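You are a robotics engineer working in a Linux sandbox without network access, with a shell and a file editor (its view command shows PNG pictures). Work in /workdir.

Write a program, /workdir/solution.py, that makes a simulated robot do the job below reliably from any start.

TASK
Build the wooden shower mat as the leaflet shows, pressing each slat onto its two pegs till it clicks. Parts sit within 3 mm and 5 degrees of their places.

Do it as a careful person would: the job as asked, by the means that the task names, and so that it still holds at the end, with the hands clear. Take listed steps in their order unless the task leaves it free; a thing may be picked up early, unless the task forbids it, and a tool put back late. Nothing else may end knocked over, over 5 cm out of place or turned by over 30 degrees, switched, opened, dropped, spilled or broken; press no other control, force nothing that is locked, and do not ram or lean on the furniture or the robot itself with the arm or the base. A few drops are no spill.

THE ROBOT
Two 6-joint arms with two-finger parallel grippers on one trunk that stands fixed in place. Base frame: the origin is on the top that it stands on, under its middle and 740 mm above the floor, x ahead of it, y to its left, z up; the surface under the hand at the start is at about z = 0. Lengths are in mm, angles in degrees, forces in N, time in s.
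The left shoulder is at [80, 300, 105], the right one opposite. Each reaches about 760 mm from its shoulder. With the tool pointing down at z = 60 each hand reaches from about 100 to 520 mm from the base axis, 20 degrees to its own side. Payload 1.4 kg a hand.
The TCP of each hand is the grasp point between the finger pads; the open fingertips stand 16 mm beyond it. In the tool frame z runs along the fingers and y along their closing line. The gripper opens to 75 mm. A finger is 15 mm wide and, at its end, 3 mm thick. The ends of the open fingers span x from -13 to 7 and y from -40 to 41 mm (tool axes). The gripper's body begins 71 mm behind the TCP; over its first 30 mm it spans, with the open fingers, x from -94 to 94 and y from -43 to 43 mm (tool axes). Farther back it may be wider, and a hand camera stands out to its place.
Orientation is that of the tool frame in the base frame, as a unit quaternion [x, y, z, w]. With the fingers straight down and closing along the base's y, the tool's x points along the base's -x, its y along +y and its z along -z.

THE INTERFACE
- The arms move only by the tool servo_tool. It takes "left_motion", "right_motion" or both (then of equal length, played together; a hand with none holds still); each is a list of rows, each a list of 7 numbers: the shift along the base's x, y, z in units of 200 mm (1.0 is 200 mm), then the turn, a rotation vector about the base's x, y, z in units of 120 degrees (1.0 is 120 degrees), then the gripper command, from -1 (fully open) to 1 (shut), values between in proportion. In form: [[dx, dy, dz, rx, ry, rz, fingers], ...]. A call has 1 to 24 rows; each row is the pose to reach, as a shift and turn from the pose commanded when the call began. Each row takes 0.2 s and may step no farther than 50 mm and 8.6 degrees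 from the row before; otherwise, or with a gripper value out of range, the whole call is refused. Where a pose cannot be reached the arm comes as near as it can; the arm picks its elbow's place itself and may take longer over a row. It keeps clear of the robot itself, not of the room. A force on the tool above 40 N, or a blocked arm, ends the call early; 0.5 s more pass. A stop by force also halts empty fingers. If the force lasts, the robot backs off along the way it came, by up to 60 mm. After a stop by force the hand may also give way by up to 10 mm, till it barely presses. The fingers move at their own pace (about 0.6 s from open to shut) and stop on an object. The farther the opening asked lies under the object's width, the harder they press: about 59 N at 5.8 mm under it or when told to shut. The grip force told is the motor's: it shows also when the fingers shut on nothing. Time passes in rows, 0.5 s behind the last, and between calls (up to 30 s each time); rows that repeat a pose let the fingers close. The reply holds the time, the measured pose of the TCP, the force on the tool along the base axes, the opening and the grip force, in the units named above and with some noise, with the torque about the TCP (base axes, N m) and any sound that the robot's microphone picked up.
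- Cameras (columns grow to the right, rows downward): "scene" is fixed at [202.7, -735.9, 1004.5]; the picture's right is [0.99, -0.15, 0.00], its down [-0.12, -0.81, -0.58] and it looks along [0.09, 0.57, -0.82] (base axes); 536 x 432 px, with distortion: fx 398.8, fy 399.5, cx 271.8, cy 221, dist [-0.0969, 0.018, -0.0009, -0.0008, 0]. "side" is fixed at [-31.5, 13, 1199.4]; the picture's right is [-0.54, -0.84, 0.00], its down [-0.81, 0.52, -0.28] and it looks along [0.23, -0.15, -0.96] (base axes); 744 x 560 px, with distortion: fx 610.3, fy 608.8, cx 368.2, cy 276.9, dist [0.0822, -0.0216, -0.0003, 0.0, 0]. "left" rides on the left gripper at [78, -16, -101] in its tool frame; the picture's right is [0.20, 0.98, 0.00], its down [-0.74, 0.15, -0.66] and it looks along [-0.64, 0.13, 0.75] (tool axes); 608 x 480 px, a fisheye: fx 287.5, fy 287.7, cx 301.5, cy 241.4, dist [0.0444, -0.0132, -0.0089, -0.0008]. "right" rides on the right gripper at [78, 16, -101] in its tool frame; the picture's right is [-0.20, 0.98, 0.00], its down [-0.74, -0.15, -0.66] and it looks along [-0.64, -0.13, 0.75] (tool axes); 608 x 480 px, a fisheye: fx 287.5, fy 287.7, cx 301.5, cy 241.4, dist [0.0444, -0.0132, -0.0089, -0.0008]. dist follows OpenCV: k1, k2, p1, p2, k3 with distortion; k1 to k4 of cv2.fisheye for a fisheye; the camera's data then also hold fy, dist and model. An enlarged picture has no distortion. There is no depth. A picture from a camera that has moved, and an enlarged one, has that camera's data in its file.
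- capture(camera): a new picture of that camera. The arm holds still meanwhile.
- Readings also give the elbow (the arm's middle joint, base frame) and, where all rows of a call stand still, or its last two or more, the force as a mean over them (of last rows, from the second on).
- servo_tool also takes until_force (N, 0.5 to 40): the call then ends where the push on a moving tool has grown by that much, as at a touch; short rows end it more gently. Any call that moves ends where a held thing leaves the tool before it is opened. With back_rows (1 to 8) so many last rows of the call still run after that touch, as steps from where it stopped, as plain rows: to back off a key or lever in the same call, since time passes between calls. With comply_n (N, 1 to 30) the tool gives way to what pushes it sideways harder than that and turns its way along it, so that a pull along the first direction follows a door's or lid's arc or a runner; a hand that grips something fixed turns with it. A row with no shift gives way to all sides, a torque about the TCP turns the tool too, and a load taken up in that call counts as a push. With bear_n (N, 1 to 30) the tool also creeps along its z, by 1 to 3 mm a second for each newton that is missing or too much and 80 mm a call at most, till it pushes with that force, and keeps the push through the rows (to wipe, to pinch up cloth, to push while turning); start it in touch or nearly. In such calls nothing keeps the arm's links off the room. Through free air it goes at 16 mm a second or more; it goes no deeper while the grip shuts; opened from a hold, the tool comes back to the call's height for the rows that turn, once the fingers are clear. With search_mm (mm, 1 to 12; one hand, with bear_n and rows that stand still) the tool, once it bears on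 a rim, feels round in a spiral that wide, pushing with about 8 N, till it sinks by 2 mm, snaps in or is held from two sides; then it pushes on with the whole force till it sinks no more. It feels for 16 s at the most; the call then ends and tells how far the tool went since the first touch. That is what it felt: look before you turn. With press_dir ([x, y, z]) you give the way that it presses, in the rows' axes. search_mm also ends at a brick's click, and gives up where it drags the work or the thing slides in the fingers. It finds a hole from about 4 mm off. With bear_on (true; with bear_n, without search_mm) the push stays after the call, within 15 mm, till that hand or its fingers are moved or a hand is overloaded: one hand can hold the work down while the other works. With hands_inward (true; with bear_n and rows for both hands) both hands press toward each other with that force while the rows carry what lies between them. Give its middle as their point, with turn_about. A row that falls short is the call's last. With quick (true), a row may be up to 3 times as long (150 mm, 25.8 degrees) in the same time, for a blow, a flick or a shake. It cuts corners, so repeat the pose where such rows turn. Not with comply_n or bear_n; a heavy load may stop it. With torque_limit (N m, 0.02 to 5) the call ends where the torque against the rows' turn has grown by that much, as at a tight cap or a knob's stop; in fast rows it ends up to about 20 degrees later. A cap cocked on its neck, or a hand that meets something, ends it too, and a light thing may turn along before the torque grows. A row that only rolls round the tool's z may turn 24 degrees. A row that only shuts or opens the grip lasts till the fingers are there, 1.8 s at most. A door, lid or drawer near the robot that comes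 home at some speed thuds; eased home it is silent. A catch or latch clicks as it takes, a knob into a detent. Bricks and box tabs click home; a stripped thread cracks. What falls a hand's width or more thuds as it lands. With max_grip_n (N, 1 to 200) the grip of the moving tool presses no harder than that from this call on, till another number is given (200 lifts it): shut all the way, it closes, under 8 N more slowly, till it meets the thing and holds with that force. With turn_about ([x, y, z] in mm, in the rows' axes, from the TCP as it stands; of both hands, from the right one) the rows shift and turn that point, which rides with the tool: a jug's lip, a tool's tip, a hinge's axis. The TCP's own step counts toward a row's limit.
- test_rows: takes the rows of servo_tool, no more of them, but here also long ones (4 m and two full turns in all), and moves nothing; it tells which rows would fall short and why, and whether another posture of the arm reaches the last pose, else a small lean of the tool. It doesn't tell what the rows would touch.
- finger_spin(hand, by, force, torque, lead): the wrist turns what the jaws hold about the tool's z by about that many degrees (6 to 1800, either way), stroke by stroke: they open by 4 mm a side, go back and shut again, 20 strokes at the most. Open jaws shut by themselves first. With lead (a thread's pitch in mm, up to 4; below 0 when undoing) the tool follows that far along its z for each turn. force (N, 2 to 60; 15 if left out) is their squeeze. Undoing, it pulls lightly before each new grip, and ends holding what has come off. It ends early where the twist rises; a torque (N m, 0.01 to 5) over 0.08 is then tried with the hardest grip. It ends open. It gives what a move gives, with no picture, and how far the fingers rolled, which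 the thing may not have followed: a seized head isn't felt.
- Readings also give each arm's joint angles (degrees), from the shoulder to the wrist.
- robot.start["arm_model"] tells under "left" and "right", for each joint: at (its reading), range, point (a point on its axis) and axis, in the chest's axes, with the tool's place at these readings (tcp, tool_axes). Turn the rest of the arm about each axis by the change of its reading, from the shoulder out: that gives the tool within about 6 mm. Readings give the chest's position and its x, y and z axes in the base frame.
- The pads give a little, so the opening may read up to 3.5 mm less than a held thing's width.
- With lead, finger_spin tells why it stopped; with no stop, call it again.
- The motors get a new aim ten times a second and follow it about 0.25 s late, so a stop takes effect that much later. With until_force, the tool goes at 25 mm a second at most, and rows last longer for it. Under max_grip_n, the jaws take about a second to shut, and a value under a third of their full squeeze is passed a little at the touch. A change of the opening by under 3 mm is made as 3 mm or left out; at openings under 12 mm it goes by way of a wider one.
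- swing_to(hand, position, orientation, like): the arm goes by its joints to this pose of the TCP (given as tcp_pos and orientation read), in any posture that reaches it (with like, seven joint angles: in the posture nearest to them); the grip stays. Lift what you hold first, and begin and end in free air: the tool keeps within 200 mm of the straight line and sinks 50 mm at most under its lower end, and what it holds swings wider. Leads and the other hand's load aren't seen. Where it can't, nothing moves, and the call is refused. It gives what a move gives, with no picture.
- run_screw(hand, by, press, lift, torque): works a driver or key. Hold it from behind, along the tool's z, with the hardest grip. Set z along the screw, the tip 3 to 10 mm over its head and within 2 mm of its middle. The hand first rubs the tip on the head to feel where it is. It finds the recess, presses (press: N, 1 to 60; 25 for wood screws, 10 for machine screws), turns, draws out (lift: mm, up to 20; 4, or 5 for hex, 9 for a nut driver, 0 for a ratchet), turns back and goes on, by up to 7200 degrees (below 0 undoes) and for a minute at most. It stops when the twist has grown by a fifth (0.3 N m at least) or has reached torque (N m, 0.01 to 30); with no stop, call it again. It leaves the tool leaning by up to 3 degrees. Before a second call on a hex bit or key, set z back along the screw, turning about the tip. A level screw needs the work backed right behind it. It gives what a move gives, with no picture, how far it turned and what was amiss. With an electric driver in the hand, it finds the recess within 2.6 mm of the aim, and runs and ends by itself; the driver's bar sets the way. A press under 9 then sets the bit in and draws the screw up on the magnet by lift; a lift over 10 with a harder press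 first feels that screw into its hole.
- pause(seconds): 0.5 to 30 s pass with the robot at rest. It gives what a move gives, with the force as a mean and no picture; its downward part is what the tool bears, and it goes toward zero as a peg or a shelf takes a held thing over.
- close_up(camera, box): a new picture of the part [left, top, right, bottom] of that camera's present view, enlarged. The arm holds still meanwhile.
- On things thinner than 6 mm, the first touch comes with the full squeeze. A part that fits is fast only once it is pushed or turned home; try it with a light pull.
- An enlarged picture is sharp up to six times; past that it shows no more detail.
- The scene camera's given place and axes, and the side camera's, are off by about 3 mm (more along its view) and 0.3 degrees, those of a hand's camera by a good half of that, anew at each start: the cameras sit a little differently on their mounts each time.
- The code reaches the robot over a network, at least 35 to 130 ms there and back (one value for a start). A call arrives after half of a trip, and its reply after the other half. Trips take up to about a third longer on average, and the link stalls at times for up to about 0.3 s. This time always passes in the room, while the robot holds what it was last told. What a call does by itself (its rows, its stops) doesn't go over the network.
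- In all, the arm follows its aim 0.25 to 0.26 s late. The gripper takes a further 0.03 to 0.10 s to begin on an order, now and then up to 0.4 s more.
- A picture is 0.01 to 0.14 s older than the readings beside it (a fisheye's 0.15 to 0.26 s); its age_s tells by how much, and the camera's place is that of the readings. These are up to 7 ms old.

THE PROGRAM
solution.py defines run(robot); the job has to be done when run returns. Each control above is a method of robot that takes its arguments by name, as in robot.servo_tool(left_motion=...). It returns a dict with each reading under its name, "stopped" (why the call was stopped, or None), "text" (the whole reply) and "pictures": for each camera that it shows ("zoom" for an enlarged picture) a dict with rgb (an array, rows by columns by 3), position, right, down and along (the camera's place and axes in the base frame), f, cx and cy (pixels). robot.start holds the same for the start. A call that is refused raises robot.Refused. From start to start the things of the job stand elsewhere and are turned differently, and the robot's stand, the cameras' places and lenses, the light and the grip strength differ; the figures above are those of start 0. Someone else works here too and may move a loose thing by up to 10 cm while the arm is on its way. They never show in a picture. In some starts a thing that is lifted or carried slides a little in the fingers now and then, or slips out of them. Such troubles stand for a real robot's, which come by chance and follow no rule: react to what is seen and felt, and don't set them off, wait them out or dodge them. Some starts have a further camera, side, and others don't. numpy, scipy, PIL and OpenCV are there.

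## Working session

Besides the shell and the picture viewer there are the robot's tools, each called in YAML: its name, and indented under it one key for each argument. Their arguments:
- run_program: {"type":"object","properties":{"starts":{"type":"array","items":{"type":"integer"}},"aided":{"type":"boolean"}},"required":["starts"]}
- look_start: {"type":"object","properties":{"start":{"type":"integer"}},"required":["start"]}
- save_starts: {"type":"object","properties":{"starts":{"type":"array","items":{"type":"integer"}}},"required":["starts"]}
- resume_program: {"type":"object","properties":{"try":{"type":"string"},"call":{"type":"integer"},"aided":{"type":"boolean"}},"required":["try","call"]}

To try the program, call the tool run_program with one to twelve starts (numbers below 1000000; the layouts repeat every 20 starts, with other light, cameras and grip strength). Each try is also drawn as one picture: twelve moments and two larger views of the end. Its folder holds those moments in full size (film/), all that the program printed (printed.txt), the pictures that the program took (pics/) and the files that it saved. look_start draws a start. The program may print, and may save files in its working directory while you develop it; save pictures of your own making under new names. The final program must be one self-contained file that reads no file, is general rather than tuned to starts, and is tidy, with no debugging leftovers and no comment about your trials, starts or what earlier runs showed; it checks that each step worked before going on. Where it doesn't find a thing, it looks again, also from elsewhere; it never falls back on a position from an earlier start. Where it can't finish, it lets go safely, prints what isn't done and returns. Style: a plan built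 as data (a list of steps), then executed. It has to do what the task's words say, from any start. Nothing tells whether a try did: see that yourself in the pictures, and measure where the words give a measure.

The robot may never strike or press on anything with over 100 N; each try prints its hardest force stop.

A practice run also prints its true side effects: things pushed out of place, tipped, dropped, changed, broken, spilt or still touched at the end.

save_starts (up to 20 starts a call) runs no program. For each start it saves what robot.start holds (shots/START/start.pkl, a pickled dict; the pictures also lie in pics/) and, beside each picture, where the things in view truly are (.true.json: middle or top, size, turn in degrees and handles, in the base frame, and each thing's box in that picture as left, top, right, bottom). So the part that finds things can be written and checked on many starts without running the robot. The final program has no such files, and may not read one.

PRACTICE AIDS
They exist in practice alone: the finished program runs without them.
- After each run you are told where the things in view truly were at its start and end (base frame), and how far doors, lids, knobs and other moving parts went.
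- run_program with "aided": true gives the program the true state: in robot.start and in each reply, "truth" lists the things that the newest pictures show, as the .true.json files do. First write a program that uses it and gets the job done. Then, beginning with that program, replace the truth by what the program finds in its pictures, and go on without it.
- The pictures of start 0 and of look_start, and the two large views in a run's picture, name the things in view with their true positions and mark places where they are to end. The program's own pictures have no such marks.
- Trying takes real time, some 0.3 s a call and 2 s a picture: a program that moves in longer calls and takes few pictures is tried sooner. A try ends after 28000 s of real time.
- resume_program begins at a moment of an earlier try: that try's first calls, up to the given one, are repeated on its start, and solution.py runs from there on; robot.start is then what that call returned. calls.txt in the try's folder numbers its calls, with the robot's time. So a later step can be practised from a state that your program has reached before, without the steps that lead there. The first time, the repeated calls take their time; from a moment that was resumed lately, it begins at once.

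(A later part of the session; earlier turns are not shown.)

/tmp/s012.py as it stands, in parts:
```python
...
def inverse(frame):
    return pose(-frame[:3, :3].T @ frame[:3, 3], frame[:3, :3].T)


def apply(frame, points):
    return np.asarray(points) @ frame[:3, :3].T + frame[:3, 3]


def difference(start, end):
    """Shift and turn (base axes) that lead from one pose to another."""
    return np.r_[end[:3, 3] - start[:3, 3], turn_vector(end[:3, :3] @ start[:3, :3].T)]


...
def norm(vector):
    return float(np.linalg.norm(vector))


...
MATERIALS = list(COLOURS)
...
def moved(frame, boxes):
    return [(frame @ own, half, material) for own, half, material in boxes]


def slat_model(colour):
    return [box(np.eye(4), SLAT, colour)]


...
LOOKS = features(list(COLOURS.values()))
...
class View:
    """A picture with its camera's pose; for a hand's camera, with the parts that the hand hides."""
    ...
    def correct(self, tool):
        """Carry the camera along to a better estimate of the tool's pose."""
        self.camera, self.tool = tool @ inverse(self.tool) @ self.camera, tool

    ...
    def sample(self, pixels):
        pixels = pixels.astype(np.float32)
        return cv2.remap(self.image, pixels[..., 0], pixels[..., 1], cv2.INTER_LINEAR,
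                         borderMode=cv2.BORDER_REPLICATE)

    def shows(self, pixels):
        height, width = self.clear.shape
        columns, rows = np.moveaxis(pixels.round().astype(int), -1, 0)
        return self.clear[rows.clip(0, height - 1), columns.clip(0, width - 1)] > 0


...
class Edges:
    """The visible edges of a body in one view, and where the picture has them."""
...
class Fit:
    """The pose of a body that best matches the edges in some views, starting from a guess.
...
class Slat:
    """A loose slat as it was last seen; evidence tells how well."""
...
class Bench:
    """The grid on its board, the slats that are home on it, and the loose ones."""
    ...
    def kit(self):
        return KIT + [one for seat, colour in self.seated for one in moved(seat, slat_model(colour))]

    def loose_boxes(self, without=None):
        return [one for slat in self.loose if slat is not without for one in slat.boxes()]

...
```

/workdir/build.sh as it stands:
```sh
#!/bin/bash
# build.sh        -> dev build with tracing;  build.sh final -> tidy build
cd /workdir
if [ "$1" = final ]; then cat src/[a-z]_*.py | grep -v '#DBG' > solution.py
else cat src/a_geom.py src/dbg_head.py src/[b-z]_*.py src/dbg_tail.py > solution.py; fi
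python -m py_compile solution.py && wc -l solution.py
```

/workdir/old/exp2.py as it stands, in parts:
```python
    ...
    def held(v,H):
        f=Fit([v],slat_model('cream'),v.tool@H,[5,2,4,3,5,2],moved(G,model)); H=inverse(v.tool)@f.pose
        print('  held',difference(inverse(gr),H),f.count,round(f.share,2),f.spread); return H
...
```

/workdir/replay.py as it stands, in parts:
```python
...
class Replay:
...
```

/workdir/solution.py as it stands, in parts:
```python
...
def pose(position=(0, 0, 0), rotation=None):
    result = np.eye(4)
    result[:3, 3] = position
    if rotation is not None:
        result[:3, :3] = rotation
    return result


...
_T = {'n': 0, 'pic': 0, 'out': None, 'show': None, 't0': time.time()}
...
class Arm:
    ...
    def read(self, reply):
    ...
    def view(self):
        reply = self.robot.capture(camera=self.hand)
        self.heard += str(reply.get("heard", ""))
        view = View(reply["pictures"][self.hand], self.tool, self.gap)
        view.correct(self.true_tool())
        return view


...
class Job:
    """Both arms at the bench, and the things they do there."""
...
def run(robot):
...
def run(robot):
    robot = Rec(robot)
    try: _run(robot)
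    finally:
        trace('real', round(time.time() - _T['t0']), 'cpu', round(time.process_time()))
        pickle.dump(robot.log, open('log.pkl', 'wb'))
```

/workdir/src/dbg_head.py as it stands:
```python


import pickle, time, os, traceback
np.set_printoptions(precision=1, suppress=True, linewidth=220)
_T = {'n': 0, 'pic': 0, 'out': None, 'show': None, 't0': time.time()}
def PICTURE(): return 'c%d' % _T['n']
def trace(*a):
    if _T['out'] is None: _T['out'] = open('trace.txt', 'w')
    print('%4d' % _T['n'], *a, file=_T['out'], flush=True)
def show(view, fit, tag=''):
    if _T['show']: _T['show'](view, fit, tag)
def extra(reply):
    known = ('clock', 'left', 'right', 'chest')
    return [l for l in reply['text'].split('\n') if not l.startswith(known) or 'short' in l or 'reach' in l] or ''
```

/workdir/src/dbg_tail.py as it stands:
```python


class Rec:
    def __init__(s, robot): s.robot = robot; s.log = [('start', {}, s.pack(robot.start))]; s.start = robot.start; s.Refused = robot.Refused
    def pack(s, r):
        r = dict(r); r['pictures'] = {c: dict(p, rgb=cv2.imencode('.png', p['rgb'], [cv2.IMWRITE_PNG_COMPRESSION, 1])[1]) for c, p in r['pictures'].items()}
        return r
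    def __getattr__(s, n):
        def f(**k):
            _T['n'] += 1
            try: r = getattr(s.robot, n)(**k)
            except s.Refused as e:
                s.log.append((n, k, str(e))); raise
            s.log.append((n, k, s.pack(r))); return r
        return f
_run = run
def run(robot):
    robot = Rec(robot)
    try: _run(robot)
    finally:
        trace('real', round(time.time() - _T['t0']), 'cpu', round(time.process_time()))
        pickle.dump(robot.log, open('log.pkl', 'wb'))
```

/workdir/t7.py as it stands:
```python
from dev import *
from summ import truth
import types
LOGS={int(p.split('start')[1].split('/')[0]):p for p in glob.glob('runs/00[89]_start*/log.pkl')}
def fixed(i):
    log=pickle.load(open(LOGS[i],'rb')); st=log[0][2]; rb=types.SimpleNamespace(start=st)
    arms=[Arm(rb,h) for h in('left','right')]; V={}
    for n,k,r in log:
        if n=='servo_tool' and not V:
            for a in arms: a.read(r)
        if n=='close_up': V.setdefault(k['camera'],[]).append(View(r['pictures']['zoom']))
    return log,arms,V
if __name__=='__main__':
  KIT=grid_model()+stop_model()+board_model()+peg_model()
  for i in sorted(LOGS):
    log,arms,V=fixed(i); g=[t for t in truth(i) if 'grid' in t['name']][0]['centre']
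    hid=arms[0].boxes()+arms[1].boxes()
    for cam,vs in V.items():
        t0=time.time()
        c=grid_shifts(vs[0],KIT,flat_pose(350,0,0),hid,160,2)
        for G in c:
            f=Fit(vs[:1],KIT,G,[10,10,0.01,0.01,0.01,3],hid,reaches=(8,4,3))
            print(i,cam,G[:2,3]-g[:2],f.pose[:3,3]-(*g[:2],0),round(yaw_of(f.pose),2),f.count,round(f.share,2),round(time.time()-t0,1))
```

View /workdir/v/a.png

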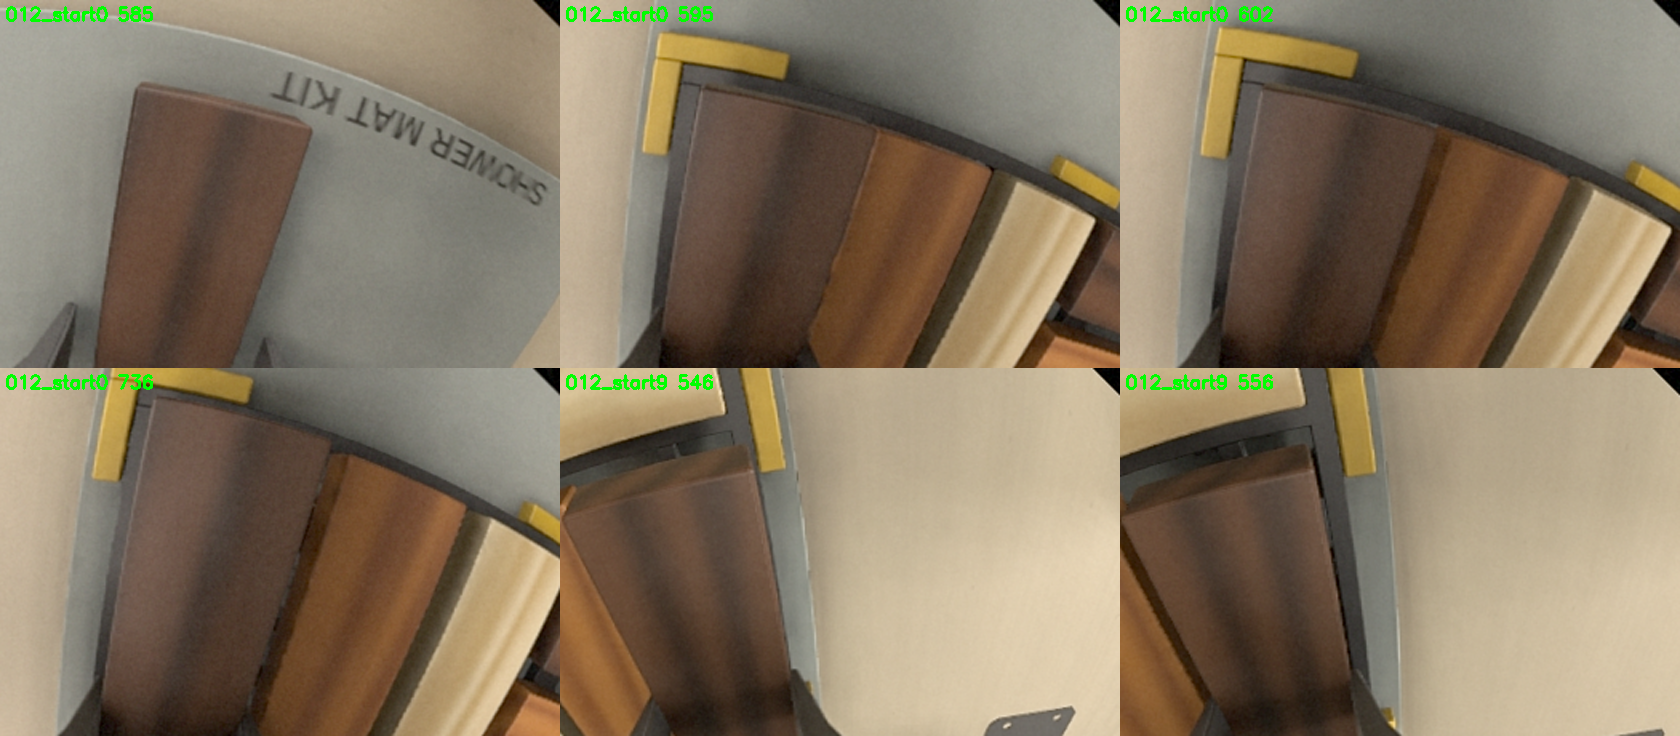

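```bash
cd /workdir && awk '$1>=48 && $1<=62' runs/012_start9/trace.txt | cut -c1-330; echo ...; awk '$1>=120 && $1<=136' runs/012_start9/trace.txt | cut -c1-230; python - <<'E'
import pickle
log=pickle.load(open('runs/012_start9/log.pkl','rb'))
for c in (51,52,53,54,55):
    n,k,r=log[c]; print(c,n,{a:(len(b),[round(x,3) for x in b[-1]]) if isinstance(b,list) else b for a,b in k.items()}); print('   ',r.get('left_joint angles'),r.get('left_tcp_pos'), [l for l in r['text'].split('\n') if not l.startswith(('left','right','chest'))])
print(log[0][2]['arm_model']['left']['range'])
E
```

```text
  48   send left 4 cmd-q [-0.2 -0.3  0.9 -1.2 -0.5 -0.4] F [-0.1, 0.4, 0.1] gap 46.2  
  49   send left 6 cmd-q [-0.1 -2.1 -0.7  0.1  0.7 -1. ] F [5.3, -2.8, -2.8] gap 46.2  
  49     step [ 0.  -1.7 -0.   0.   0.2 -0.2] short [-0.  -0.7 -0.   0.  -0.2 -0.2] miss [-0.9  0.3 -6.8  0.4 -1.3  0.2] sag [-0.  -0.3 -0.5 -0.1 -0.1 -0.1] play [0.4 1.5 1.3 1.2 0.9 0.8]
  50   send left 6 cmd-q [ 0.1  1.2 -0.4  0.6  0.1 -0.6] F [-14.4, 9.7, -5.2] gap 46.2  
  50     step [  0.    2.4 -13.3  11.7   0.   -0.2] short [ 0.  -0.   1.4 -0.5  0.   0.3] miss [ 2.1 -1.2  5.7  0.4 -1.2 -0.3] sag [-0.  -0.3  0.  -0.3 -0.1  0. ] play [0.4 1.5 1.  1.1 0.9 0.7]
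  51   look left c51 1162 0.85 [ 0.2 -0.8  0.8 -0.4 -0.8  0.2] spread [0.2 0.1 0.1 0.  0.1 0. ] 
  51 inspect 128 0.98 [-1.3 -0.8  3.6  0.6 -0.8  0.4]
  51 DONE Step(colour='cream', quarter=0, across=26)
  52   send left 14 cmd-q [-0.2 -2.2  0.8 -1.2 -1.1 -1.1] F [16.7, 1.7, 4.1] gap 46.2  
  53   look left c53 273 0.75 [-2.2  3.2 -1.9 -0.6 -0.6  0.3] spread [0.5 0.2 0.3 0.1 0.3 0.1] 
  53   loose b 384,-436,18 y108 t10 e285 | b 529,-305,20 y40 t1 e297 | b 477,220,18 y179 t2 e72 | b 193,253,18 y14 t9 e181 | c 288,-284,20 y0 t1 e372 | c 451,-208,20 y180 t2 e307 | c 505,372,21 y174 t1 e125 | o 232,-438,14 y174 t25 e295 | o 298,-193,20 y2 t2 e362 | o 451,298,18 y179 t0 e78 | o 252,442,19 y149 t12 e178
  53 grasp left (0, 15) 58 1.0 [505.1 371.6  21.4] middle [-1.6]
  54   send left 4 cmd-q [-0.2 -2.4  1.1 -1.4 -1.1 -1. ] F [0.1, 0.3, 0.3] gap 58.2  ["left hand out of reach, approached as far as the arm can: row 1 (row 1: the arm can't take that pose from this posture; short by 0.0 mm and 3.0 degrees)"]
  54 SETBACK the arm fell short
  55   send left 4 cmd-q [0. 0. 0. 0. 0. 0.] F [-0.4, 0.0, -0.2] gap 58.2  
  56   send left 4 cmd-q [-0.1 -0.9  4.7 -3.1 -0.1  0.1] F [-12.2, -2.4, -5.8] gap 58.2  
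  56     step [ 0.  -0.  -3.   2.9  0.   0. ] short [-0.  -0.   5.6 -3.9  0.   0. ] miss [ 5.   0.4 21.2  0.2 -1.3 -0.1] sag [-0.  -0.3  0.6 -0.7 -0.1  0. ] play [0.4 1.5 0.6 0.7 0.9 0.7]
  57   look left c57 285 0.77 [-1.2 -0.1  0.7 -0.5 -1.1 -1. ] spread [0.7 0.3 0.4 0.2 0.4 0.1] 
  57   loose b 384,-436,18 y108 t10 e285 | b 529,-305,20 y40 t1 e297 | b 479,219,18 y179 t2 e77 | b 193,253,18 y14 t9 e181 | c 288,-284,20 y0 t1 e372 | c 451,-208,20 y180 t2 e307 | c 505,372,22 y175 t1 e114 | o 232,-438,14 y174 t25 e295 | o 298,-193,20 y2 t2 e362 | o 451,298,19 y179 t0 e100 | o 252,442,19 y149 t12 e178
  58   send left 15 cmd-q [ 0.5 -2.3  4.8 -2.6  1.2  0.9] F [9.1, -5.9, 3.7] gap 58.2  
  59   send left 2 cmd-q [ 0.6  0.7  2.6 -2.   1.4  1.1] F [-8.0, 8.1, -5.9] gap 58.2  
  60   send left 3 cmd-q [-0.1 -2.   5.1 -4.5 -1.  -0.6] F [6.6, -6.2, 3.5] gap 58.2  
  61   look left c61 2157 0.86 [-0.9 -1.6  2.9  0.8 -0.3  0.2] spread [0.2 0.1 0.2 0.  0.1 0. ] 
  62   send left 14 cmd-q [-0.1  1.3 -0.7 -1.6 -1.2 -0.6] F [-13.5, -2.1, -3.8] gap 58.2  
...
 120   send left 4 cmd-q [-0.1 -1.8 -0.  -0.1  0.9 -0.7] F [4.1, -2.3, -2.4] gap 39.2  
 120     step [ 0.  -0.3  0.   0.   0.3 -0.4] short [-0.  -0.1 -0.   0.  -0.1 -0. ] miss [-0.4  0.1  0.3  0.5  1.4 -0.3] sag [-0.  -0.2 -0.  -0.1 -0.   0.1] play [0.4 1.6 1.2 1.1 1.  0.8]
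 121   look left c121 841 0.75 [-0.5  0.1 -0.5 -0.   0.3  0.1] spread [0.2 0.1 0.1 0.1 0.1 0.1] 
 121   held 101 0.96 [ 0.1  0.1 -0.3  0.2  0.  -0. ] spread [0.3 0.2 0.4 0.8 0.3 0.2]
 121 steer 14 [-1.2  0.6  0.   0.5  1.9 -0.3]
 122   send left 3 cmd-q [-0.  -0.2 -0.1 -1.2  0.   0. ] F [0.8, 0.5, -0.7] gap 39.2  
 122     step [ 0.   0.   0.  -0.3  0.   0. ] short [ 0.  -0.  -0.   0.1  0.  -0. ] miss [-0.  -0.2 -0.2  0.4  1.8 -0.3] sag [-0.  -0.2 -0.  -0.1 -0.   0.1] play [0.4 1.6 1.2 1.1 1.  0.8]
 123   look left c123 849 0.76 [ 0.1  0.5  0.4  0.1 -0.1 -0.1] spread [0.2 0.1 0.1 0.1 0.1 0.1] 
 123   held 102 0.96 [-0.2 -0.2 -0.   0.2  0.  -0.1] spread [0.3 0.2 0.4 0.8 0.3 0.2]
 123 steer 14 [-0.5  0.3  0.2  0.5  1.9 -0.4]
 124   send left 5 cmd-q [ 0.  -1.9  1.3 -1.4  0.   1. ] F [9.2, -3.9, 0.2] gap 39.2  
 125   send left 4 cmd-q [-0.  -0.8  1.5  0.4  0.4  0.8] F [9.2, -5.0, 3.1] gap 39.2  
 126   look left c126 784 0.75 [ 0.5 -0.8  0.5 -0.1 -0.2 -0.1] spread [0.2 0.1 0.1 0.1 0.1 0.1] 
 126   held 82 0.98 [ 0.4  0.3 -0.1 -0.3 -0.3 -0. ] spread [0.3 0.3 0.4 0.8 0.3 0.2]
 126 on pegs [0.8 0.7 2.5 0.3 0.7 0. ] 
 127   send left 7 cmd-q [0.2 3.  2.3 1.5 1.6 0.4] F [1.1, -1.0, 10.2] gap 39.2  
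 128   send left 4 cmd-q [0.1 3.8 3.  2.3 1.9 0.3] F [2.7, -0.2, 14.1] gap 39.2  
 129   send left 4 cmd-q [0.2 4.7 3.9 2.9 2.2 0.4] F [0.4, 0.9, 17.3] gap 39.2  
 130   send left 4 cmd-q [0.1 5.6 4.2 3.7 2.5 0.2] F [1.3, -1.2, 20.7] gap 39.2  
 131   send left 3 cmd-q [0.1 6.1 4.8 4.1 2.8 0.4] F [2.0, -1.3, 23.4] gap 39.2  ['heard: snap']
 131 pressed 30 snap
 132   send left 9 cmd-q [ 0.2  0.   0.  -0.3  0.7  0.1] F [-1.6, 1.4, -2.0] gap 39.2  
 133   send left 4 cmd-q [ 0.2 -0.   0.  -0.3  0.7  0.1] F [-1.0, 1.2, -1.3] gap 46.2  
 134   send left 6 cmd-q [ 0.  -0.3 -1.2  1.3  1.   0.2] F [-4.1, 2.5, -4.1] gap 46.2  
 134     step [ 0.   0.  -3.6  4.4  0.2  0. ] short [ 0.  -0.   0.   0.3  0.   0. ] miss [ 1.4 -0.4 -0.2 -0.2  0.7  0.1] sag [-0.  -0.2 -0.  -0.  -0.   0.1] play [0.4 1.6 1.2 1.1 1.  0.8]
 135   send left 6 cmd-q [ 0.1 -1.8 -0.8  1.   0.2  0.2] F [-0.2, 0.6, -5.3] gap 46.2  
 135     step [ 0.  -2.1 -5.1  6.7  0.   0. ] short [ 0.  -0.   0.4 -0.2  0.   0. ] miss [ 1.3 -0.5  1.8 -0.8  0.2  0. ] sag [-0.  -0.2  0.1 -0.1 -0.   0.1] play [0.4 1.6 1.1 1.1 1.  0.8]
 136   look left c136 1273 0.87 [ 1.8 -0.6  0.6 -0.2 -0.4  0.1] spread [0.2 0.1 0.1 0.  0.1 0. ] 
 136 inspect 171 0.98 [-0.3  0.8  1.6  0.6 -0.7  0.2]
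 136 DONE Step(colour='cream', quarter=1, across=26)
51 capture {'camera': 'left'}
    None None ['taken']
52 servo_tool {'left_motion': (14, [0.332, 1.673, 0.012, -0.029, -0.033, -0.051, np.float64(-0.227)])}
    [-9.0, 41.1, 0.0, 59.1, 68.0, 86.4, -13.9] [506.9, 371.0, 75.3] ['clock: 108.9']
53 capture {'camera': 'left'}
    None None ['taken']
54 servo_tool {'left_motion': (4, [0.0, 0.0, 0.0, 0.0, 0.0, 0.0, -0.547])}
    [-9.1, 41.2, 0.0, 58.9, 68.1, 86.4, -14.1] [507.1, 371.3, 75.0] ['clock: 111.3']
55 servo_tool {'left_motion': (4, [0.0, 0.0, 0.0, 0.0, 0.0, 0.0, -0.547])}
    [-9.1, 41.2, 0.0, 58.9, 68.1, 86.4, -14.1] [507.1, 371.3, 75.0] ['clock: 112.7']
[[-148.0, 173.0], [-88.0, 118.0], [0.0, 0.0], [2.0, 175.0], [-88.0, 88.0], [2.0, 178.0], [-118.0, 118.0]]
```

```bash
cd /workdir && ./build.sh && diff solution.py runs/012_start0/solution.py && echo same; cp -r src old/src3; cat > t14.py <<'E'
# extract held-slat episodes from logged runs
import sys,copy
exec(open('replay.py').read().split("if __name__")[0])
_T['out']=open('/dev/null','w')
out=[]
om=Job.measure
def measure(self,arm,view):
    log=self.robot.log; c=_T['n']
    rec=dict(run=RUN,call=c,pic=log[c][2]['pictures'][arm.hand],read=arm.tool,gap=arm.gap,tool=view.tool,colour=arm.held.colour,before=arm.held.pose.copy(),ident=id(arm.held),
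             grid=self.bench.grid,seated=list(self.bench.seated),loose=[(s.colour,s.pose) for s in self.bench.loose],hand=arm.hand)
    keep.append(arm.held); out.append(rec)
    r=om(self,arm,view); rec['after']=arm.held.pose.copy(); return r
keep=[]
Job.measure=measure
for RUN in sys.argv[1:]:
    _T['n']=0
    try: run(Replay(RUN))
    except End as e: print(e)
pickle.dump(out,open('held_%s.pkl'%sys.argv[1],'wb')); print(len(out))
E
(python t14.py 012_start0 | tail -2) & (python t14.py 012_start9 | tail -2); wait; ls -la --time-style=full-iso runs/012_start0 runs/012_start9 runs/011_start0 | head -50
```

```text
1421 solution.py
same
Not done: brown slat, far right
82
Not done: brown slat, near left; brown slat, near right; brown slat, far right
142
runs/011_start0:
total 83220
drwxr-xr-x  4 agent agent     4096 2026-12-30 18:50:56.930444564 +0000 .
drwxr-xr-x 23 agent agent     4096 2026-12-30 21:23:25.838830450 +0000 ..
-rw-r--r--  1 agent agent    10848 1970-01-01 00:00:00.000000000 +0000 calls.txt
drwxr-xr-x  2 agent agent     4096 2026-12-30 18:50:56.890444562 +0000 film
-rw-r--r--  1 agent agent  1224386 1970-01-01 00:00:00.000000000 +0000 film.png
-rw-r--r--  1 agent agent 83790952 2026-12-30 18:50:36.094443685 +0000 log.pkl
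drwxr-xr-x  2 agent agent    20480 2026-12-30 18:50:32.692493538 +0000 pics
-rw-r--r--  1 agent agent      679 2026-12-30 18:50:35.936683949 +0000 printed.txt
-rw-r--r--  1 agent agent    68441 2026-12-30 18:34:56.264879553 +0000 solution.py
-rw-r--r--  1 agent agent    73502 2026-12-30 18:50:35.936683949 +0000 trace.txt

runs/012_start0:
total 107248
drwxr-xr-x  4 agent agent      4096 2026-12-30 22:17:11.474966502 +0000 .
drwxr-xr-x 23 agent agent      4096 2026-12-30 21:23:25.838830450 +0000 ..
-rw-r--r--  1 agent agent     21570 1970-01-01 00:00:00.000000000 +0000 calls.txt
drwxr-xr-x  2 agent agent      4096 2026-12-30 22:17:11.370966497 +0000 film
-rw-r--r--  1 agent agent   1202135 1970-01-01 00:00:00.000000000 +0000 film.png
-rw-r--r--  1 agent agent 108262889 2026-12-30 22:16:20.174964338 +0000 log.pkl
drwxr-xr-x  2 agent agent     20480 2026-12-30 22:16:09.496967602 +0000 pics
-rw-r--r--  1 agent agent       789 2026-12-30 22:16:20.086964334 +0000 printed.txt
-rw-r--r--  1 agent agent     71280 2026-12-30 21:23:25.845853404 +0000 solution.py
-rw-r--r--  1 agent agent    211261 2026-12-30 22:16:20.086964334 +0000 trace.txt

runs/012_start9:
total 67240
drwxr-xr-x  4 agent agent     4096 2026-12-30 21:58:59.890920460 +0000 .
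drwxr-xr-x 23 agent agent     4096 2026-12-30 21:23:25.838830450 +0000 ..
-rw-r--r--  1 agent agent    13914 1970-01-01 00:00:00.000000000 +0000 calls.txt
drwxr-xr-x  2 agent agent     4096 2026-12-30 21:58:59.706920453 +0000 film
-rw-r--r--  1 agent agent  1285308 1970-01-01 00:00:00.000000000 +0000 film.png
-rw-r--r--  1 agent agent 67307331 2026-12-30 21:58:18.862918730 +0000 log.pkl
drwxr-xr-x  2 agent agent    12288 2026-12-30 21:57:56.269936716 +0000 pics
-rw-r--r--  1 agent agent      855 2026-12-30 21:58:18.710918724 +0000 printed.txt
-rw-r--r--  1 agent agent    71280 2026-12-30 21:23:23.570526487 +0000 solution.py
-rw-r--r--  1 agent agent   133198 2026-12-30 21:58:18.710918724 +0000 trace.txt
```

```bash
cd /workdir && cat > t15.py <<'E'
import sys,copy
exec(open('replay.py').read().split("if __name__")[0])
recs=pickle.load(open('held_012_start0.pkl','rb'))+pickle.load(open('held_012_start9.pkl','rb'))
def mk(r):
    p=dict(r['pic'],rgb=cv2.imdecode(r['pic']['rgb'],1)); v=View(p,r['read'],r['gap']); v.correct(r['tool'])
    b=Bench(); b.grid=r['grid']; b.seated=r['seated']; b.loose=[Slat(c,p,100) for c,p in r['loose']]
    return v,b
if __name__=='__main__':
  for c in (602,595,736):
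    r=[r for r in recs if r['call']==c and r['run']=='012_start0'][0]; v,b=mk(r)
    others=moved(b.grid,b.kit())+b.loose_boxes()
    e=Edges(v,moved(v.tool@r['before'],slat_model('brown')),others,2.0,8)
    off=np.arange(-6,13,1.0)
    print(c,len(e.points),collections.Counter(tuple(MATERIALS[s] for s in ss) for ss in e.sides))
    loc=apply(inverse(v.tool@r['before']),e.points)
    for name,sel in (('side+',(loc[:,1]>19.9)&(loc[:,0]*r['before'][0,0]>10)),('side-',(loc[:,1]<-19.9)&(loc[:,0]*r['before'][0,0]>10)),('near',loc[:,0]*r['before'][0,0]>69.9),('far',loc[:,0]*r['before'][0,0]<-69.9)):
        if not sel.any(): continue
        sgn=np.where(e.sides[sel,0]==2,1,-1)
        line=e.pixels[sel,None]+off[:,None]*(e.normals[sel]*sgn[:,None])[:,None]
        prof=v.sample(line).mean(0)
        print(' ',name,sel.sum(),collections.Counter(tuple(MATERIALS[s] for s in ss) for ss in e.sides[sel]))
        print((prof.T*100).round().astype(int))
print(LOOKS[:5]*100)
E
python t15.py
```

```text
602 108 Counter({('brown', 'orange'): 38, ('bar', 'brown'): 32, ('cream', 'brown'): 16, ('brown', 'cream'): 12, ('brown', 'board'): 7, ('brown', 'bar'): 3})
  side+ 33 Counter({('brown', 'orange'): 27, ('brown', 'board'): 6})
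[[189 189 188 187 185 181 174 169 168 168 168 168 167 167 170 175 182 185 187]
 [ 49  49  49  49  49  51  55  60  61  60  59  59  60  62  63  62  60  59  60]
 [ 25  24  24  24  25  27  31  35  38  39  40  43  45  48  50  48  45  44  45]]
  side- 32 Counter({('bar', 'brown'): 32})
[[205 205 205 204 204 205 207 208 203 197 195 195 196 196 197 199 203 208 212]
 [ 37  36  34  33  33  31  28  24  21  17  13  11  11  11  11  10   9   7   6]
 [ 15  15  15  15  15  14  13  11  10   9   7   6   6   6   6   6   6   6   7]]
  near 16 Counter({('bar', 'brown'): 6, ('brown', 'board'): 6, ('brown', 'bar'): 3, ('brown', 'orange'): 1})
[[199 199 197 195 191 189 189 190 191 189 186 183 182 183 185 187 189 190 190]
 [ 41  41  41  42  43  42  38  31  25  20  16  14  12  11  11  11  12  12  11]
 [ 18  18  20  21  23  24  23  20  17  13  10   7   6   6   5   5   5   6   7]]
  far 16 Counter({('cream', 'brown'): 16})
[[198 199 200 200 200 205 221 240 250 251 249 248 248 250 253 256 258 260 261]
 [ 37  36  36  36  38  38  33  28  27  29  31  32  32  31  29  27  25  23  22]
 [ 17  17  18  18  22  28  31  30  32  37  41  43  43  41  38  34  32  30  29]]
595 109 Counter({('brown', 'orange'): 42, ('bar', 'brown'): 34, ('cream', 'brown'): 16, ('brown', 'cream'): 15, ('brown', 'bar'): 2})
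  side+ 31 Counter({('brown', 'orange'): 31})
[[190 190 190 190 189 187 186 186 190 193 192 189 188 188 189 190 191 192 193]
 [ 50  50  50  49  49  50  52  55  57  59  62  65  65  64  64  64  64  64  64]
 [ 25  25  25  24  24  25  27  31  34  37  42  47  49  50  50  50  50  50  50]]
  side- 34 Counter({('bar', 'brown'): 34})
[[206 206 206 208 210 208 201 198 198 199 200 200 201 202 206 211 216 217 216]
 [ 34  33  32  29  26  23  20  15  12  11  10  10  10  10   9   7   7   7  10]
 [ 15  14  14  13  12  10   9   8   7   6   6   6   6   6   6   7   8  10  18]]
  near 15 Counter({('bar', 'brown'): 8, ('brown', 'orange'): 5, ('brown', 'bar'): 2})
[[203 202 202 201 199 197 196 196 195 194 193 192 191 192 193 194 195 196 196]
 [ 38  37  37  37  38  36  32  29  26  22  17  14  12  11  10  10  10  10  11]
 [ 17  17  18  18  18  19  18  16  14  12  11   9   8   6   6   6   6   7  10]]
  far 16 Counter({('cream', 'brown'): 16})
[[199 200 199 200 208 227 245 254 258 260 261 262 262 262 262 261 259 256 254]
 [ 37  37  37  40  39  34  29  27  25  24  23  22  22  22  23  24  26  28  30]
 [ 16  17  20  26  33  35  33  32  31  30  29  28  28  28  29  31  33  36  38]]
736 113 Counter({('brown', 'bar'): 33, ('orange', 'brown'): 30, ('bar', 'brown'): 24, ('brown', 'cream'): 16, ('cream', 'brown'): 9, ('board', 'brown'): 1})
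  side+ 30 Counter({('brown', 'bar'): 30})
[[212 211 211 211 211 212 215 217 213 208 206 206 206 207 208 212 214 213 209]
 [ 37  36  35  34  32  30  26  22  18  15  13  11  11  10   9   7   6   7  13]
 [ 15  15  14  14  13  12  11   9   8   8   7   6   6   6   6   6   7  12  25]]
  side- 30 Counter({('orange', 'brown'): 29, ('bar', 'brown'): 1})
[[189 187 183 178 173 170 169 167 167 167 167 167 167 168 169 176 184 191 194]
 [ 47  45  43  42  43  46  52  59  63  66  66  67  69  71  72  71  69  68  69]
 [ 24  23  22  22  24  27  32  37  41  44  46  49  52  55  57  54  51  49  50]]
  near 20 Counter({('bar', 'brown'): 20})
[[199 199 199 195 191 189 188 186 184 180 182 191 201 206 208 210 211 212 212]
 [ 41  41  42  41  38  29  20  14  12  15  19  21  20  20  20  20  20  20  20]
 [ 19  18  18  19  18  15  10   8  10  20  37  47  46  46  49  50  50  51  51]]
  far 16 Counter({('brown', 'cream'): 16})
[[185 185 186 186 186 192 212 235 248 251 251 251 250 249 248 247 245 245 245]
 [ 40  40  39  39  41  40  32  25  23  24  25  25  26  27  28  30  31  32  33]
 [ 19  18  18  19  23  30  32  29  28  30  32  33  33  35  36  38  41  43  44]]
[[253.5  26.2  33.6]
 [231.   79.5  57.4]
 [205.6  51.9  18.9]
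 [244.7  -3.3   7.5]
 [207.9   0.    0. ]]
```

```bash
cd /workdir && cat > t16.py <<'E'
exec(open('t15.py').read().split("if __name__=='__main__':\n  for c")[0])
import itertools
old_search=Edges.search
def make(lin,wide,sharp=0.15):
  def search(self, contrast, reach):
        if not len(self.points):
            return np.zeros((0, 3))
        offsets = np.arange(-reach - 2.5, reach + 2.6, 0.5)
        line = self.pixels[:, None] + offsets[:, None] * self.normals[:, None]
        along = self.normals[:, None, ::-1] * (1, -1)
        profile = sum(self.view.sample(line + shift * along) for shift in (-1, 0, 1)) / 3
        if lin and reach<=4:
            light=np.exp(2*profile[...,0]); profile[...,0]=light/light.mean(1,keepdims=True)/2
        size = np.linalg.norm(contrast, axis=1, keepdims=True)
        change = profile[:, 4:] - profile[:, :-4]
        if wide:
            step=wide*self.normals[:,None]; mid=line[:,2:-2]
            change[...,1:]=sum(self.view.sample(mid+step+shift*along)-self.view.sample(mid-step+shift*along) for shift in (-2,0,2))[...,1:]/3*0.8
        score = (change * (contrast / size)[:, None]).sum(2)
        alike = score > 0.5 * np.linalg.norm(change, axis=2)
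        score = np.where(self.view.shows(line[:, 2:-2]), score, 0)
        left, middle, right = score[:, :-2], score[:, 1:-1], score[:, 2:]
        peak = (middle > left) & (middle >= right) & alike[:, 1:-1] & (left != 0) & (right != 0)
        peak &= middle > np.maximum(sharp * size, 0.025)
        strength = np.where(peak, middle, 0)
        strength[strength < 0.4 * strength.max(1, keepdims=True)] = 0
        place = offsets[3:-3] + 0.25 * (left - right) / np.minimum(left - 2 * middle + right, -1e-9)
        best = np.argsort(-strength, axis=1)[:, :3]
        return np.where(np.take_along_axis(strength, best, 1) > 0, np.take_along_axis(place, best, 1), 1e3)
  return search
eps=[list(g) for k,g in itertools.groupby(recs,key=lambda r:(r['run'],r['ident']))]
if __name__=='__main__':
  for ep in eps:
    if ep[0]['colour']!='brown': continue
    ref=ep[0]['after']; print(ep[0]['run'],ep[0]['hand'],ref[:3,3])
    for r in ep[:7]:
        v,b=mk(r); others=moved(b.grid,b.kit())+b.loose_boxes(); out=f"{r['call']} h{(r['tool']@ref)[2,3]-26.8:3.0f}"
        for s in (old_search,make(1,0),make(1,2.5),make(0,2.5)):
            Edges.search=s
            f=Fit([v],slat_model('brown'),v.tool@ref,(3,1.5,2,1,3,1),others,(8,4,3),spacing=2.0)
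            d=difference(ref,inverse(v.tool)@f.pose); out+=f" | {f.count:3d} {f.share:.2f} {d[0]:4.1f} {d[1]:4.1f} {d[2]:4.1f} {d[4]:4.1f}"
        print(out)
E
python t16.py
```

```text
012_start0 left [-1.  -2.7 16.6]
450 h 47 |  75 0.95  0.1  0.2  0.4  0.5 |  77 0.96  0.1  0.2  0.4  0.6 |  77 0.94  0.1 -0.3 -0.7  0.1 |  77 0.95  0.1 -0.3 -0.5  0.2
455 h 23 |  84 0.93  0.2 -0.4 -0.0  1.2 |  83 0.93  0.2 -0.4 -0.1  1.2 |  87 0.99  0.2 -0.4 -0.3  1.2 |  86 0.98  0.2 -0.4 -0.2  1.1
460 h 19 |  80 0.96  0.3 -0.2 -0.2  1.0 |  81 0.98  0.3 -0.2 -0.2  1.0 |  81 0.98  0.2 -0.2 -0.4  0.9 |  80 0.96  0.2 -0.3 -0.3  0.7
465 h 15 |  87 0.91  0.5 -0.6 -0.0  1.4 |  88 0.92  0.5 -0.6 -0.1  1.4 |  89 0.93  0.5 -0.5 -0.5  1.2 |  89 0.93  0.5 -0.5 -0.4  1.3
470 h 16 |  88 0.92  0.5 -0.6  0.4  1.6 |  88 0.92  0.5 -0.5  0.4  1.6 |  89 0.94  0.5 -0.6 -0.0  1.5 |  88 0.93  0.5 -0.6  0.1  1.5
473 h  7 |  95 0.94  0.0 -0.7 -0.2  0.8 |  96 0.95  0.0 -0.7 -0.3  0.8 |  96 0.96  0.2 -0.6 -0.6  0.8 |  95 0.95  0.1 -0.6 -0.6  0.8
475 h  6 |  94 0.94 -0.1 -0.6 -0.2  1.4 |  94 0.94 -0.1 -0.6 -0.3  1.4 |  96 0.96 -0.0 -0.5 -0.7  1.3 |  96 0.96 -0.0 -0.5 -0.6  1.3
012_start0 left [-3.1 -3.7 13.6]
590 h 42 |  98 0.93 -0.0  0.0  0.1 -0.1 |  93 0.88  0.0  0.2  0.2 -0.1 | 109 0.91  0.2  0.4  0.2  0.5 | 107 0.90  0.2  0.2  0.2  0.5
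595 h 23 |  78 0.72  0.2  0.0 -1.7  2.2 |  76 0.70  0.2  0.1 -1.9  2.0 | 106 0.88  0.6  0.4 -0.6  0.6 | 105 0.85  0.6  0.3 -0.4  0.7
600 h 15 |  73 0.57  1.1  0.7  0.3 -0.3 |  74 0.59  1.1  0.7  0.1 -0.3 | 105 0.86  0.3  0.4 -1.0  1.1 | 103 0.84  0.3  0.4 -1.2  1.4
602 h 15 |  70 0.60 -0.4  0.6  0.6  0.2 |  66 0.58 -0.3  0.8  0.2  0.3 |  85 0.79  0.5  0.4 -1.1  0.9 |  83 0.77  0.5  0.4 -1.0  1.0
605 h  1 |  82 0.66  0.5  0.9 -3.4 -2.2 |  86 0.74  0.6  0.8 -3.7 -2.6 |  97 0.82  0.7  0.5 -4.8 -1.6 |  93 0.74  0.7  0.5 -4.6 -1.1
607 h -0 |  79 0.62  0.2  0.5 -0.7  2.0 |  85 0.66  0.2  0.6 -0.8  1.7 |  90 0.71  0.4  0.4 -1.1  1.7 |  91 0.72  0.6  0.0 -2.6 -0.2
613 h 18 |  83 0.75  0.2  0.4  0.5  0.3 |  85 0.77  0.1  0.5  0.5  0.1 |  92 0.86  0.4  0.6  0.5 -0.1 |  93 0.85  0.4  0.5  0.5  0.1
012_start0 left [11.1 -4.1 11.8]
724 h 47 |  85 0.96 -0.0  0.0  0.1 -0.1 |  85 0.97 -0.0  0.2  0.2 -0.2 |  87 0.99  0.1  0.2 -0.4 -0.5 |  86 0.97  0.1  0.1 -0.4 -0.3
729 h 23 | 101 0.89  0.1  0.8  1.8 -2.4 | 102 0.90  0.1  0.8  1.7 -2.6 | 113 0.94  0.1  0.6  1.2 -2.2 | 112 0.93  0.2  0.6  1.3 -2.0
734 h 15 |  89 0.73  0.2  1.0  1.4 -2.1 |  88 0.72  0.2  1.0  1.3 -2.3 |  97 0.80  0.2  0.8  1.6 -2.7 | 100 0.83  0.2  0.8  1.7 -2.5
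736 h 15 |  85 0.77 -0.0  1.5 -0.2 -0.5 |  82 0.79 -0.1  1.5 -0.2 -0.8 |  74 0.73 -0.1  0.9  0.5 -1.5 |  76 0.73 -0.1  0.9  0.7 -1.3
741 h 15 |  67 0.57  0.3  0.5 -2.6  1.7 |  66 0.57  0.3  0.7 -2.7  1.4 |  79 0.68  0.5  0.9 -0.8 -0.5 |  77 0.65  0.5  0.8 -0.5 -0.4
746 h 12 |  74 0.74  0.3  0.2 -1.2  0.5 |  75 0.74  0.3  0.2 -1.3  0.3 | 108 0.92  0.4  0.8  0.2 -1.2 | 108 0.92  0.4  0.8  0.4 -1.1
749 h  8 |  99 0.83  0.0  0.4 -2.2 -0.5 |  98 0.84 -0.0  0.4 -2.3 -0.7 |  97 0.83  0.1  0.2 -1.8 -1.2 |  98 0.82  0.1  0.2 -1.5 -1.1
012_start0 left [-3.1 -4.1 15.4]
844 h 41 | 106 0.85 -0.1  0.0  0.2 -0.1 | 102 0.82  0.0  0.1  0.1 -0.0 |  97 0.84  0.1  0.1 -0.5 -0.3 |  96 0.84  0.1  0.0 -0.4 -0.3
849 h 23 |  86 0.67 -0.6  0.5  1.4 -1.5 |  86 0.66 -0.6  0.6  1.2 -1.6 | 105 0.81 -0.4  0.4  0.7 -1.3 | 106 0.82 -0.5  0.4  0.8 -1.2
854 h 25 |  91 0.69 -0.4  0.4  1.5 -1.4 |  87 0.66 -0.4  0.5  1.5 -1.6 | 104 0.79 -0.4  0.4  1.4 -1.6 | 104 0.79 -0.4  0.3  1.5 -1.4
859 h 16 |  74 0.75 -0.2 -0.4 -0.5 -0.3 |  77 0.76 -0.2 -0.3 -0.6 -0.4 |  85 0.80 -0.2 -0.4 -0.4 -0.7 |  82 0.79 -0.2 -0.4 -0.2 -0.6
861 h 15 |  65 0.54 -0.3  1.1 -2.0  0.9 |  62 0.51 -0.2  1.0  0.1 -1.1 |  88 0.69 -0.5  0.8 -0.3 -0.6 |  88 0.69 -0.5  0.7 -0.2 -0.5
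864 h 12 |  70 0.60  0.1  0.3 -0.6 -0.7 |  70 0.61  0.1  0.3 -0.7 -0.8 |  81 0.70 -0.2  0.6 -0.3 -1.0 |  80 0.66 -0.2  0.6 -0.4 -0.7
869 h 10 |  63 0.54  0.6  0.2 -0.7 -0.4 |  66 0.56  0.6  0.3 -0.7 -0.5 |  76 0.64  0.7  0.6 -0.4 -0.9 |  76 0.62  0.8  0.6 -0.5 -0.7
012_start9 left [-0.  -1.2 15.1]
513 h 51 |  62 0.74  0.0  0.0  0.1  0.1 |  66 0.77 -0.0  0.2  0.2  0.2 |  76 0.86 -0.0  0.4  0.3 -0.0 |  74 0.85 -0.0  0.3  0.4 -0.1
518 h 23 |  85 0.93 -0.3  0.1  0.9  0.3 |  85 0.93 -0.3  0.2  0.8  0.3 |  85 0.93 -0.3  0.2  0.5  0.2 |  85 0.93 -0.3  0.1  0.7  0.3
520 h 16 |  93 0.96  0.0  0.1  0.6  0.7 |  94 0.97  0.1  0.1  0.5  0.7 |  91 0.94  0.0  0.1  0.5  1.0 |  91 0.94 -0.0  0.1  0.6  1.0
523 h  1 |  92 0.92 -0.5  0.2 -0.2 -0.3 |  92 0.92 -0.5  0.2 -0.2 -0.3 |  92 0.92 -0.5  0.2 -0.5 -0.4 |  91 0.91 -0.6  0.2 -0.4 -0.4
012_start9 right [ 2.7 -3.4 18.7]
546 h 36 |  92 0.80 -0.0 -0.1  0.3  0.0 |  93 0.82 -0.0 -0.1  0.2 -0.0 | 101 0.82  0.3 -0.1 -0.7  0.3 | 101 0.83  0.3 -0.1 -0.6  0.3
551 h 23 | 110 0.92  0.1  0.1 -0.3  0.2 | 111 0.93  0.1  0.1 -0.3  0.2 | 105 0.87  0.1 -0.3 -0.1 -0.1 |  99 0.84  0.2 -0.2 -0.2  0.1
556 h 11 |  87 0.72  1.0  0.1 -3.7  2.2 |  88 0.73  0.9  0.0 -3.7  2.1 | 109 0.69  0.5 -0.7 -2.5  1.4 | 108 0.69  0.6 -0.8 -2.6  1.5
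561 h  7 |  92 0.74 -0.1  0.3 -0.0 -0.4 |  94 0.75 -0.1  0.2 -0.1 -0.4 |  96 0.76 -0.2  0.0  0.2 -0.8 |  96 0.77 -0.2  0.1  0.3 -0.7
566 h  9 |  92 0.75 -0.1  0.3 -0.2 -0.6 |  91 0.74 -0.1  0.2 -0.3 -0.7 |  94 0.85 -0.1 -0.0 -0.3 -0.8 |  95 0.83 -0.2 -0.0 -0.1 -0.8
571 h 10 |  91 0.70 -0.2 -0.2 -0.6 -0.3 |  91 0.68 -0.2 -0.3 -0.6 -0.3 | 134 0.83 -0.1 -1.1 -1.5  0.1 | 131 0.81 -0.1 -1.1 -1.5  0.2
574 h  1 | 105 0.85  0.5  0.3 -1.0  3.5 | 113 0.91  0.5  0.3 -1.1  3.5 | 101 0.82  0.3 -0.0 -0.0  2.7 | 104 0.84  0.2  0.0  0.1  2.7
012_start9 right [14.7 -3.5 13.9]
596 h 48 | 143 0.89 -0.0 -0.2  0.0  0.0 | 140 0.89 -0.0 -0.1 -0.1  0.1 | 136 0.91 -0.2 -0.0 -0.6  0.1 | 141 0.91 -0.2 -0.1 -0.4  0.0
601 h 24 |  77 0.90  0.1  0.5 -1.0 -0.0 |  77 0.90  0.1  0.4 -1.1 -0.1 | 122 0.96 -0.1  0.4 -1.3  0.3 | 122 0.96 -0.2  0.4 -1.1  0.3
603 h 15 | 101 0.83  0.4 -0.1  0.2  0.3 | 103 0.88  0.4 -0.1  0.1  0.2 |  99 0.92  0.2  0.1 -0.3  0.7 |  99 0.88  0.2  0.1 -0.1  0.9
606 h  1 | 101 0.93  0.2  0.1 -0.4 -0.1 | 101 0.93  0.2  0.1 -0.5 -0.2 | 102 0.96 -0.2  0.2 -1.0  0.5 |  92 0.87 -0.1  0.2 -0.8  0.6
```

```bash
cd /workdir && cat t8.py; cat t9.py | head -40; ls
```

```text
from t7 import *
def match(s,T,g):
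    t=min(T,key=lambda t:norm(np.array(t['centre'][:2])-s.pose[:2,3])); d=s.pose[:3,3]-t['centre']
    return t,d,(yaw_of(s.pose)-t['yaw']+90)%180-90,tilt_of(s.pose)-t['tilt']
def outl(v,F):
    im=v.rgb[:,:,::-1].copy()
    for s in F: cv2.polylines(im,[v.project(apply(s.pose,[(x,y,8) for x,y in [(-70,-20),(-23,-20),(23,-20),(70,-20),(70,20),(23,20),(-23,20),(-70,20)]])).round().astype(np.int32)],True,(0,255,0),1)
    return im
def report(tag,F,T,g,t0,miss=True):
    seen=set(); out=[]
    for s in F:
        t,d,dy,dt=match(s,T,g)
        if norm(d)<30: seen.add(tuple(t['centre']))
        if norm(d)>4 or abs(dy)>2 or abs(dt)>5 or s.colour not in t['name']: out.append(f"   off {s.colour} {t['name']} {t['centre']} t{t['tilt']} d{d.round(0)} yaw{dy:.0f} tilt{dt:.0f} ev{s.evidence:.0f}")
    print(tag,len(seen),'missing',[(t['name'][:3],*t['centre'][:2],t['tilt']) for t in T if tuple(t['centre']) not in seen] if miss else '','minev',round(min([s.evidence for s in F]+[999])),round(time.time()-t0,1))
    for o in out: print(o)
if __name__=='__main__':
  for i in [int(a) for a in sys.argv[1:]] or sorted(LOGS):
    log,arms,V=fixed(i); g=[t for t in truth(i) if 'grid' in t['name']][0]['centre']; T=[t for t in truth(i) if 'slat' in t['name']]
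    hid=arms[0].boxes()+arms[1].boxes(); B=Bench(); B.grid=flat_pose(*g[:2],0); ims=[]
    for cam,vs in V.items():
        G=B.find_grid(vs[0],hid); B.register(vs,G,hid)
    for cams in (['scene'],['scene','side']):
        t0=time.time(); F=[]
        for k,side in ((1,1),(2,-1)): F+=B.slats_in([V[c][k] for c in cams],apply(B.grid,(0,side*330,0)),230,190,hid)
        report(f'{i} {cams}',F,T,g,t0,len(cams)>1)
    ims=[cv2.resize(outl(V[c][k],F),(744,564)) for c in V for k in (1,2)]
    cv2.imwrite(f'v/s{i}.png',np.vstack([np.hstack(ims[:2]),np.hstack(ims[2:])]))
from t8 import *
for i in [int(a) for a in sys.argv[1:]] or sorted(LOGS):
    log,arms,V=fixed(i); g=[t for t in truth(i) if 'grid' in t['name']][0]['centre']; T=[t for t in truth(i) if 'slat' in t['name']]
    hid=arms[0].boxes()+arms[1].boxes(); B=Bench(); B.grid=flat_pose(*g[:2],0); ims=[]
    for cam,vs in V.items():
        G=B.find_grid(vs[0],hid); B.register(vs,G,hid)
    for k,side in ((1,1),(2,-1)): B.loose+=B.slats_in([V[c][k] for c in V],apply(B.grid,(0,side*330,0)),230,190,hid)
    for A in arms:
        H=list(handviews(log,A.hand))[::-1]; row=[]
        for n,(j,r,v) in enumerate(H):
            A.read(r); A.error=A.expected_error(A.angles); v.correct(A.true_tool()); t0=time.time()
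            oth=B.loose_boxes()
            if n==0:
                best=None
                for k,G in enumerate(grid_shifts(v,B.kit(),B.grid,oth,50,4)):
                    f=Fit([v],B.kit(),G,(10,10,10,4,4,4),oth,reaches=(24,16,10,6,3),pivot=v.tool[:3,3])
                    if f.share>0.7: break
            else:
                k=0; f=Fit([v],B.kit(),B.grid,(5,5,5,1.5,1.5,1.5),oth,reaches=(16,10,6,3),pivot=v.tool[:3,3])
            new=B.grid@inverse(f.pose)@v.tool; d=difference(v.tool,new); v.correct(new); A.learn(new)
            print(i,A.hand,n,k,f.count,round(f.share,2),d.round(1),'err',A.error.round(1),'spread',f.spread.round(1),round(time.time()-t0,1))
            row.append(draw(v,f,z=1))
        ims.append(np.hstack(row))
    cv2.imwrite(f'v/h{i}.png',np.vstack(ims))
__pycache__
build.sh
dev.py
fr.py
fr2.py
geo.py
held_012_start0.pkl
held_012_start9.pkl
kin.py
mont.py
old
pics
replay.py
runs
shots
solution.py
src
start0
sub.py
summ.py
t1.py
t10.py
t11.py
t12.py
t13.py
t14.py
t15.py
t16.py
t2.py
t3.py
t4.py
t5.py
t6.py
t7.py
t8.py
t9.py
tr.sh
v
```

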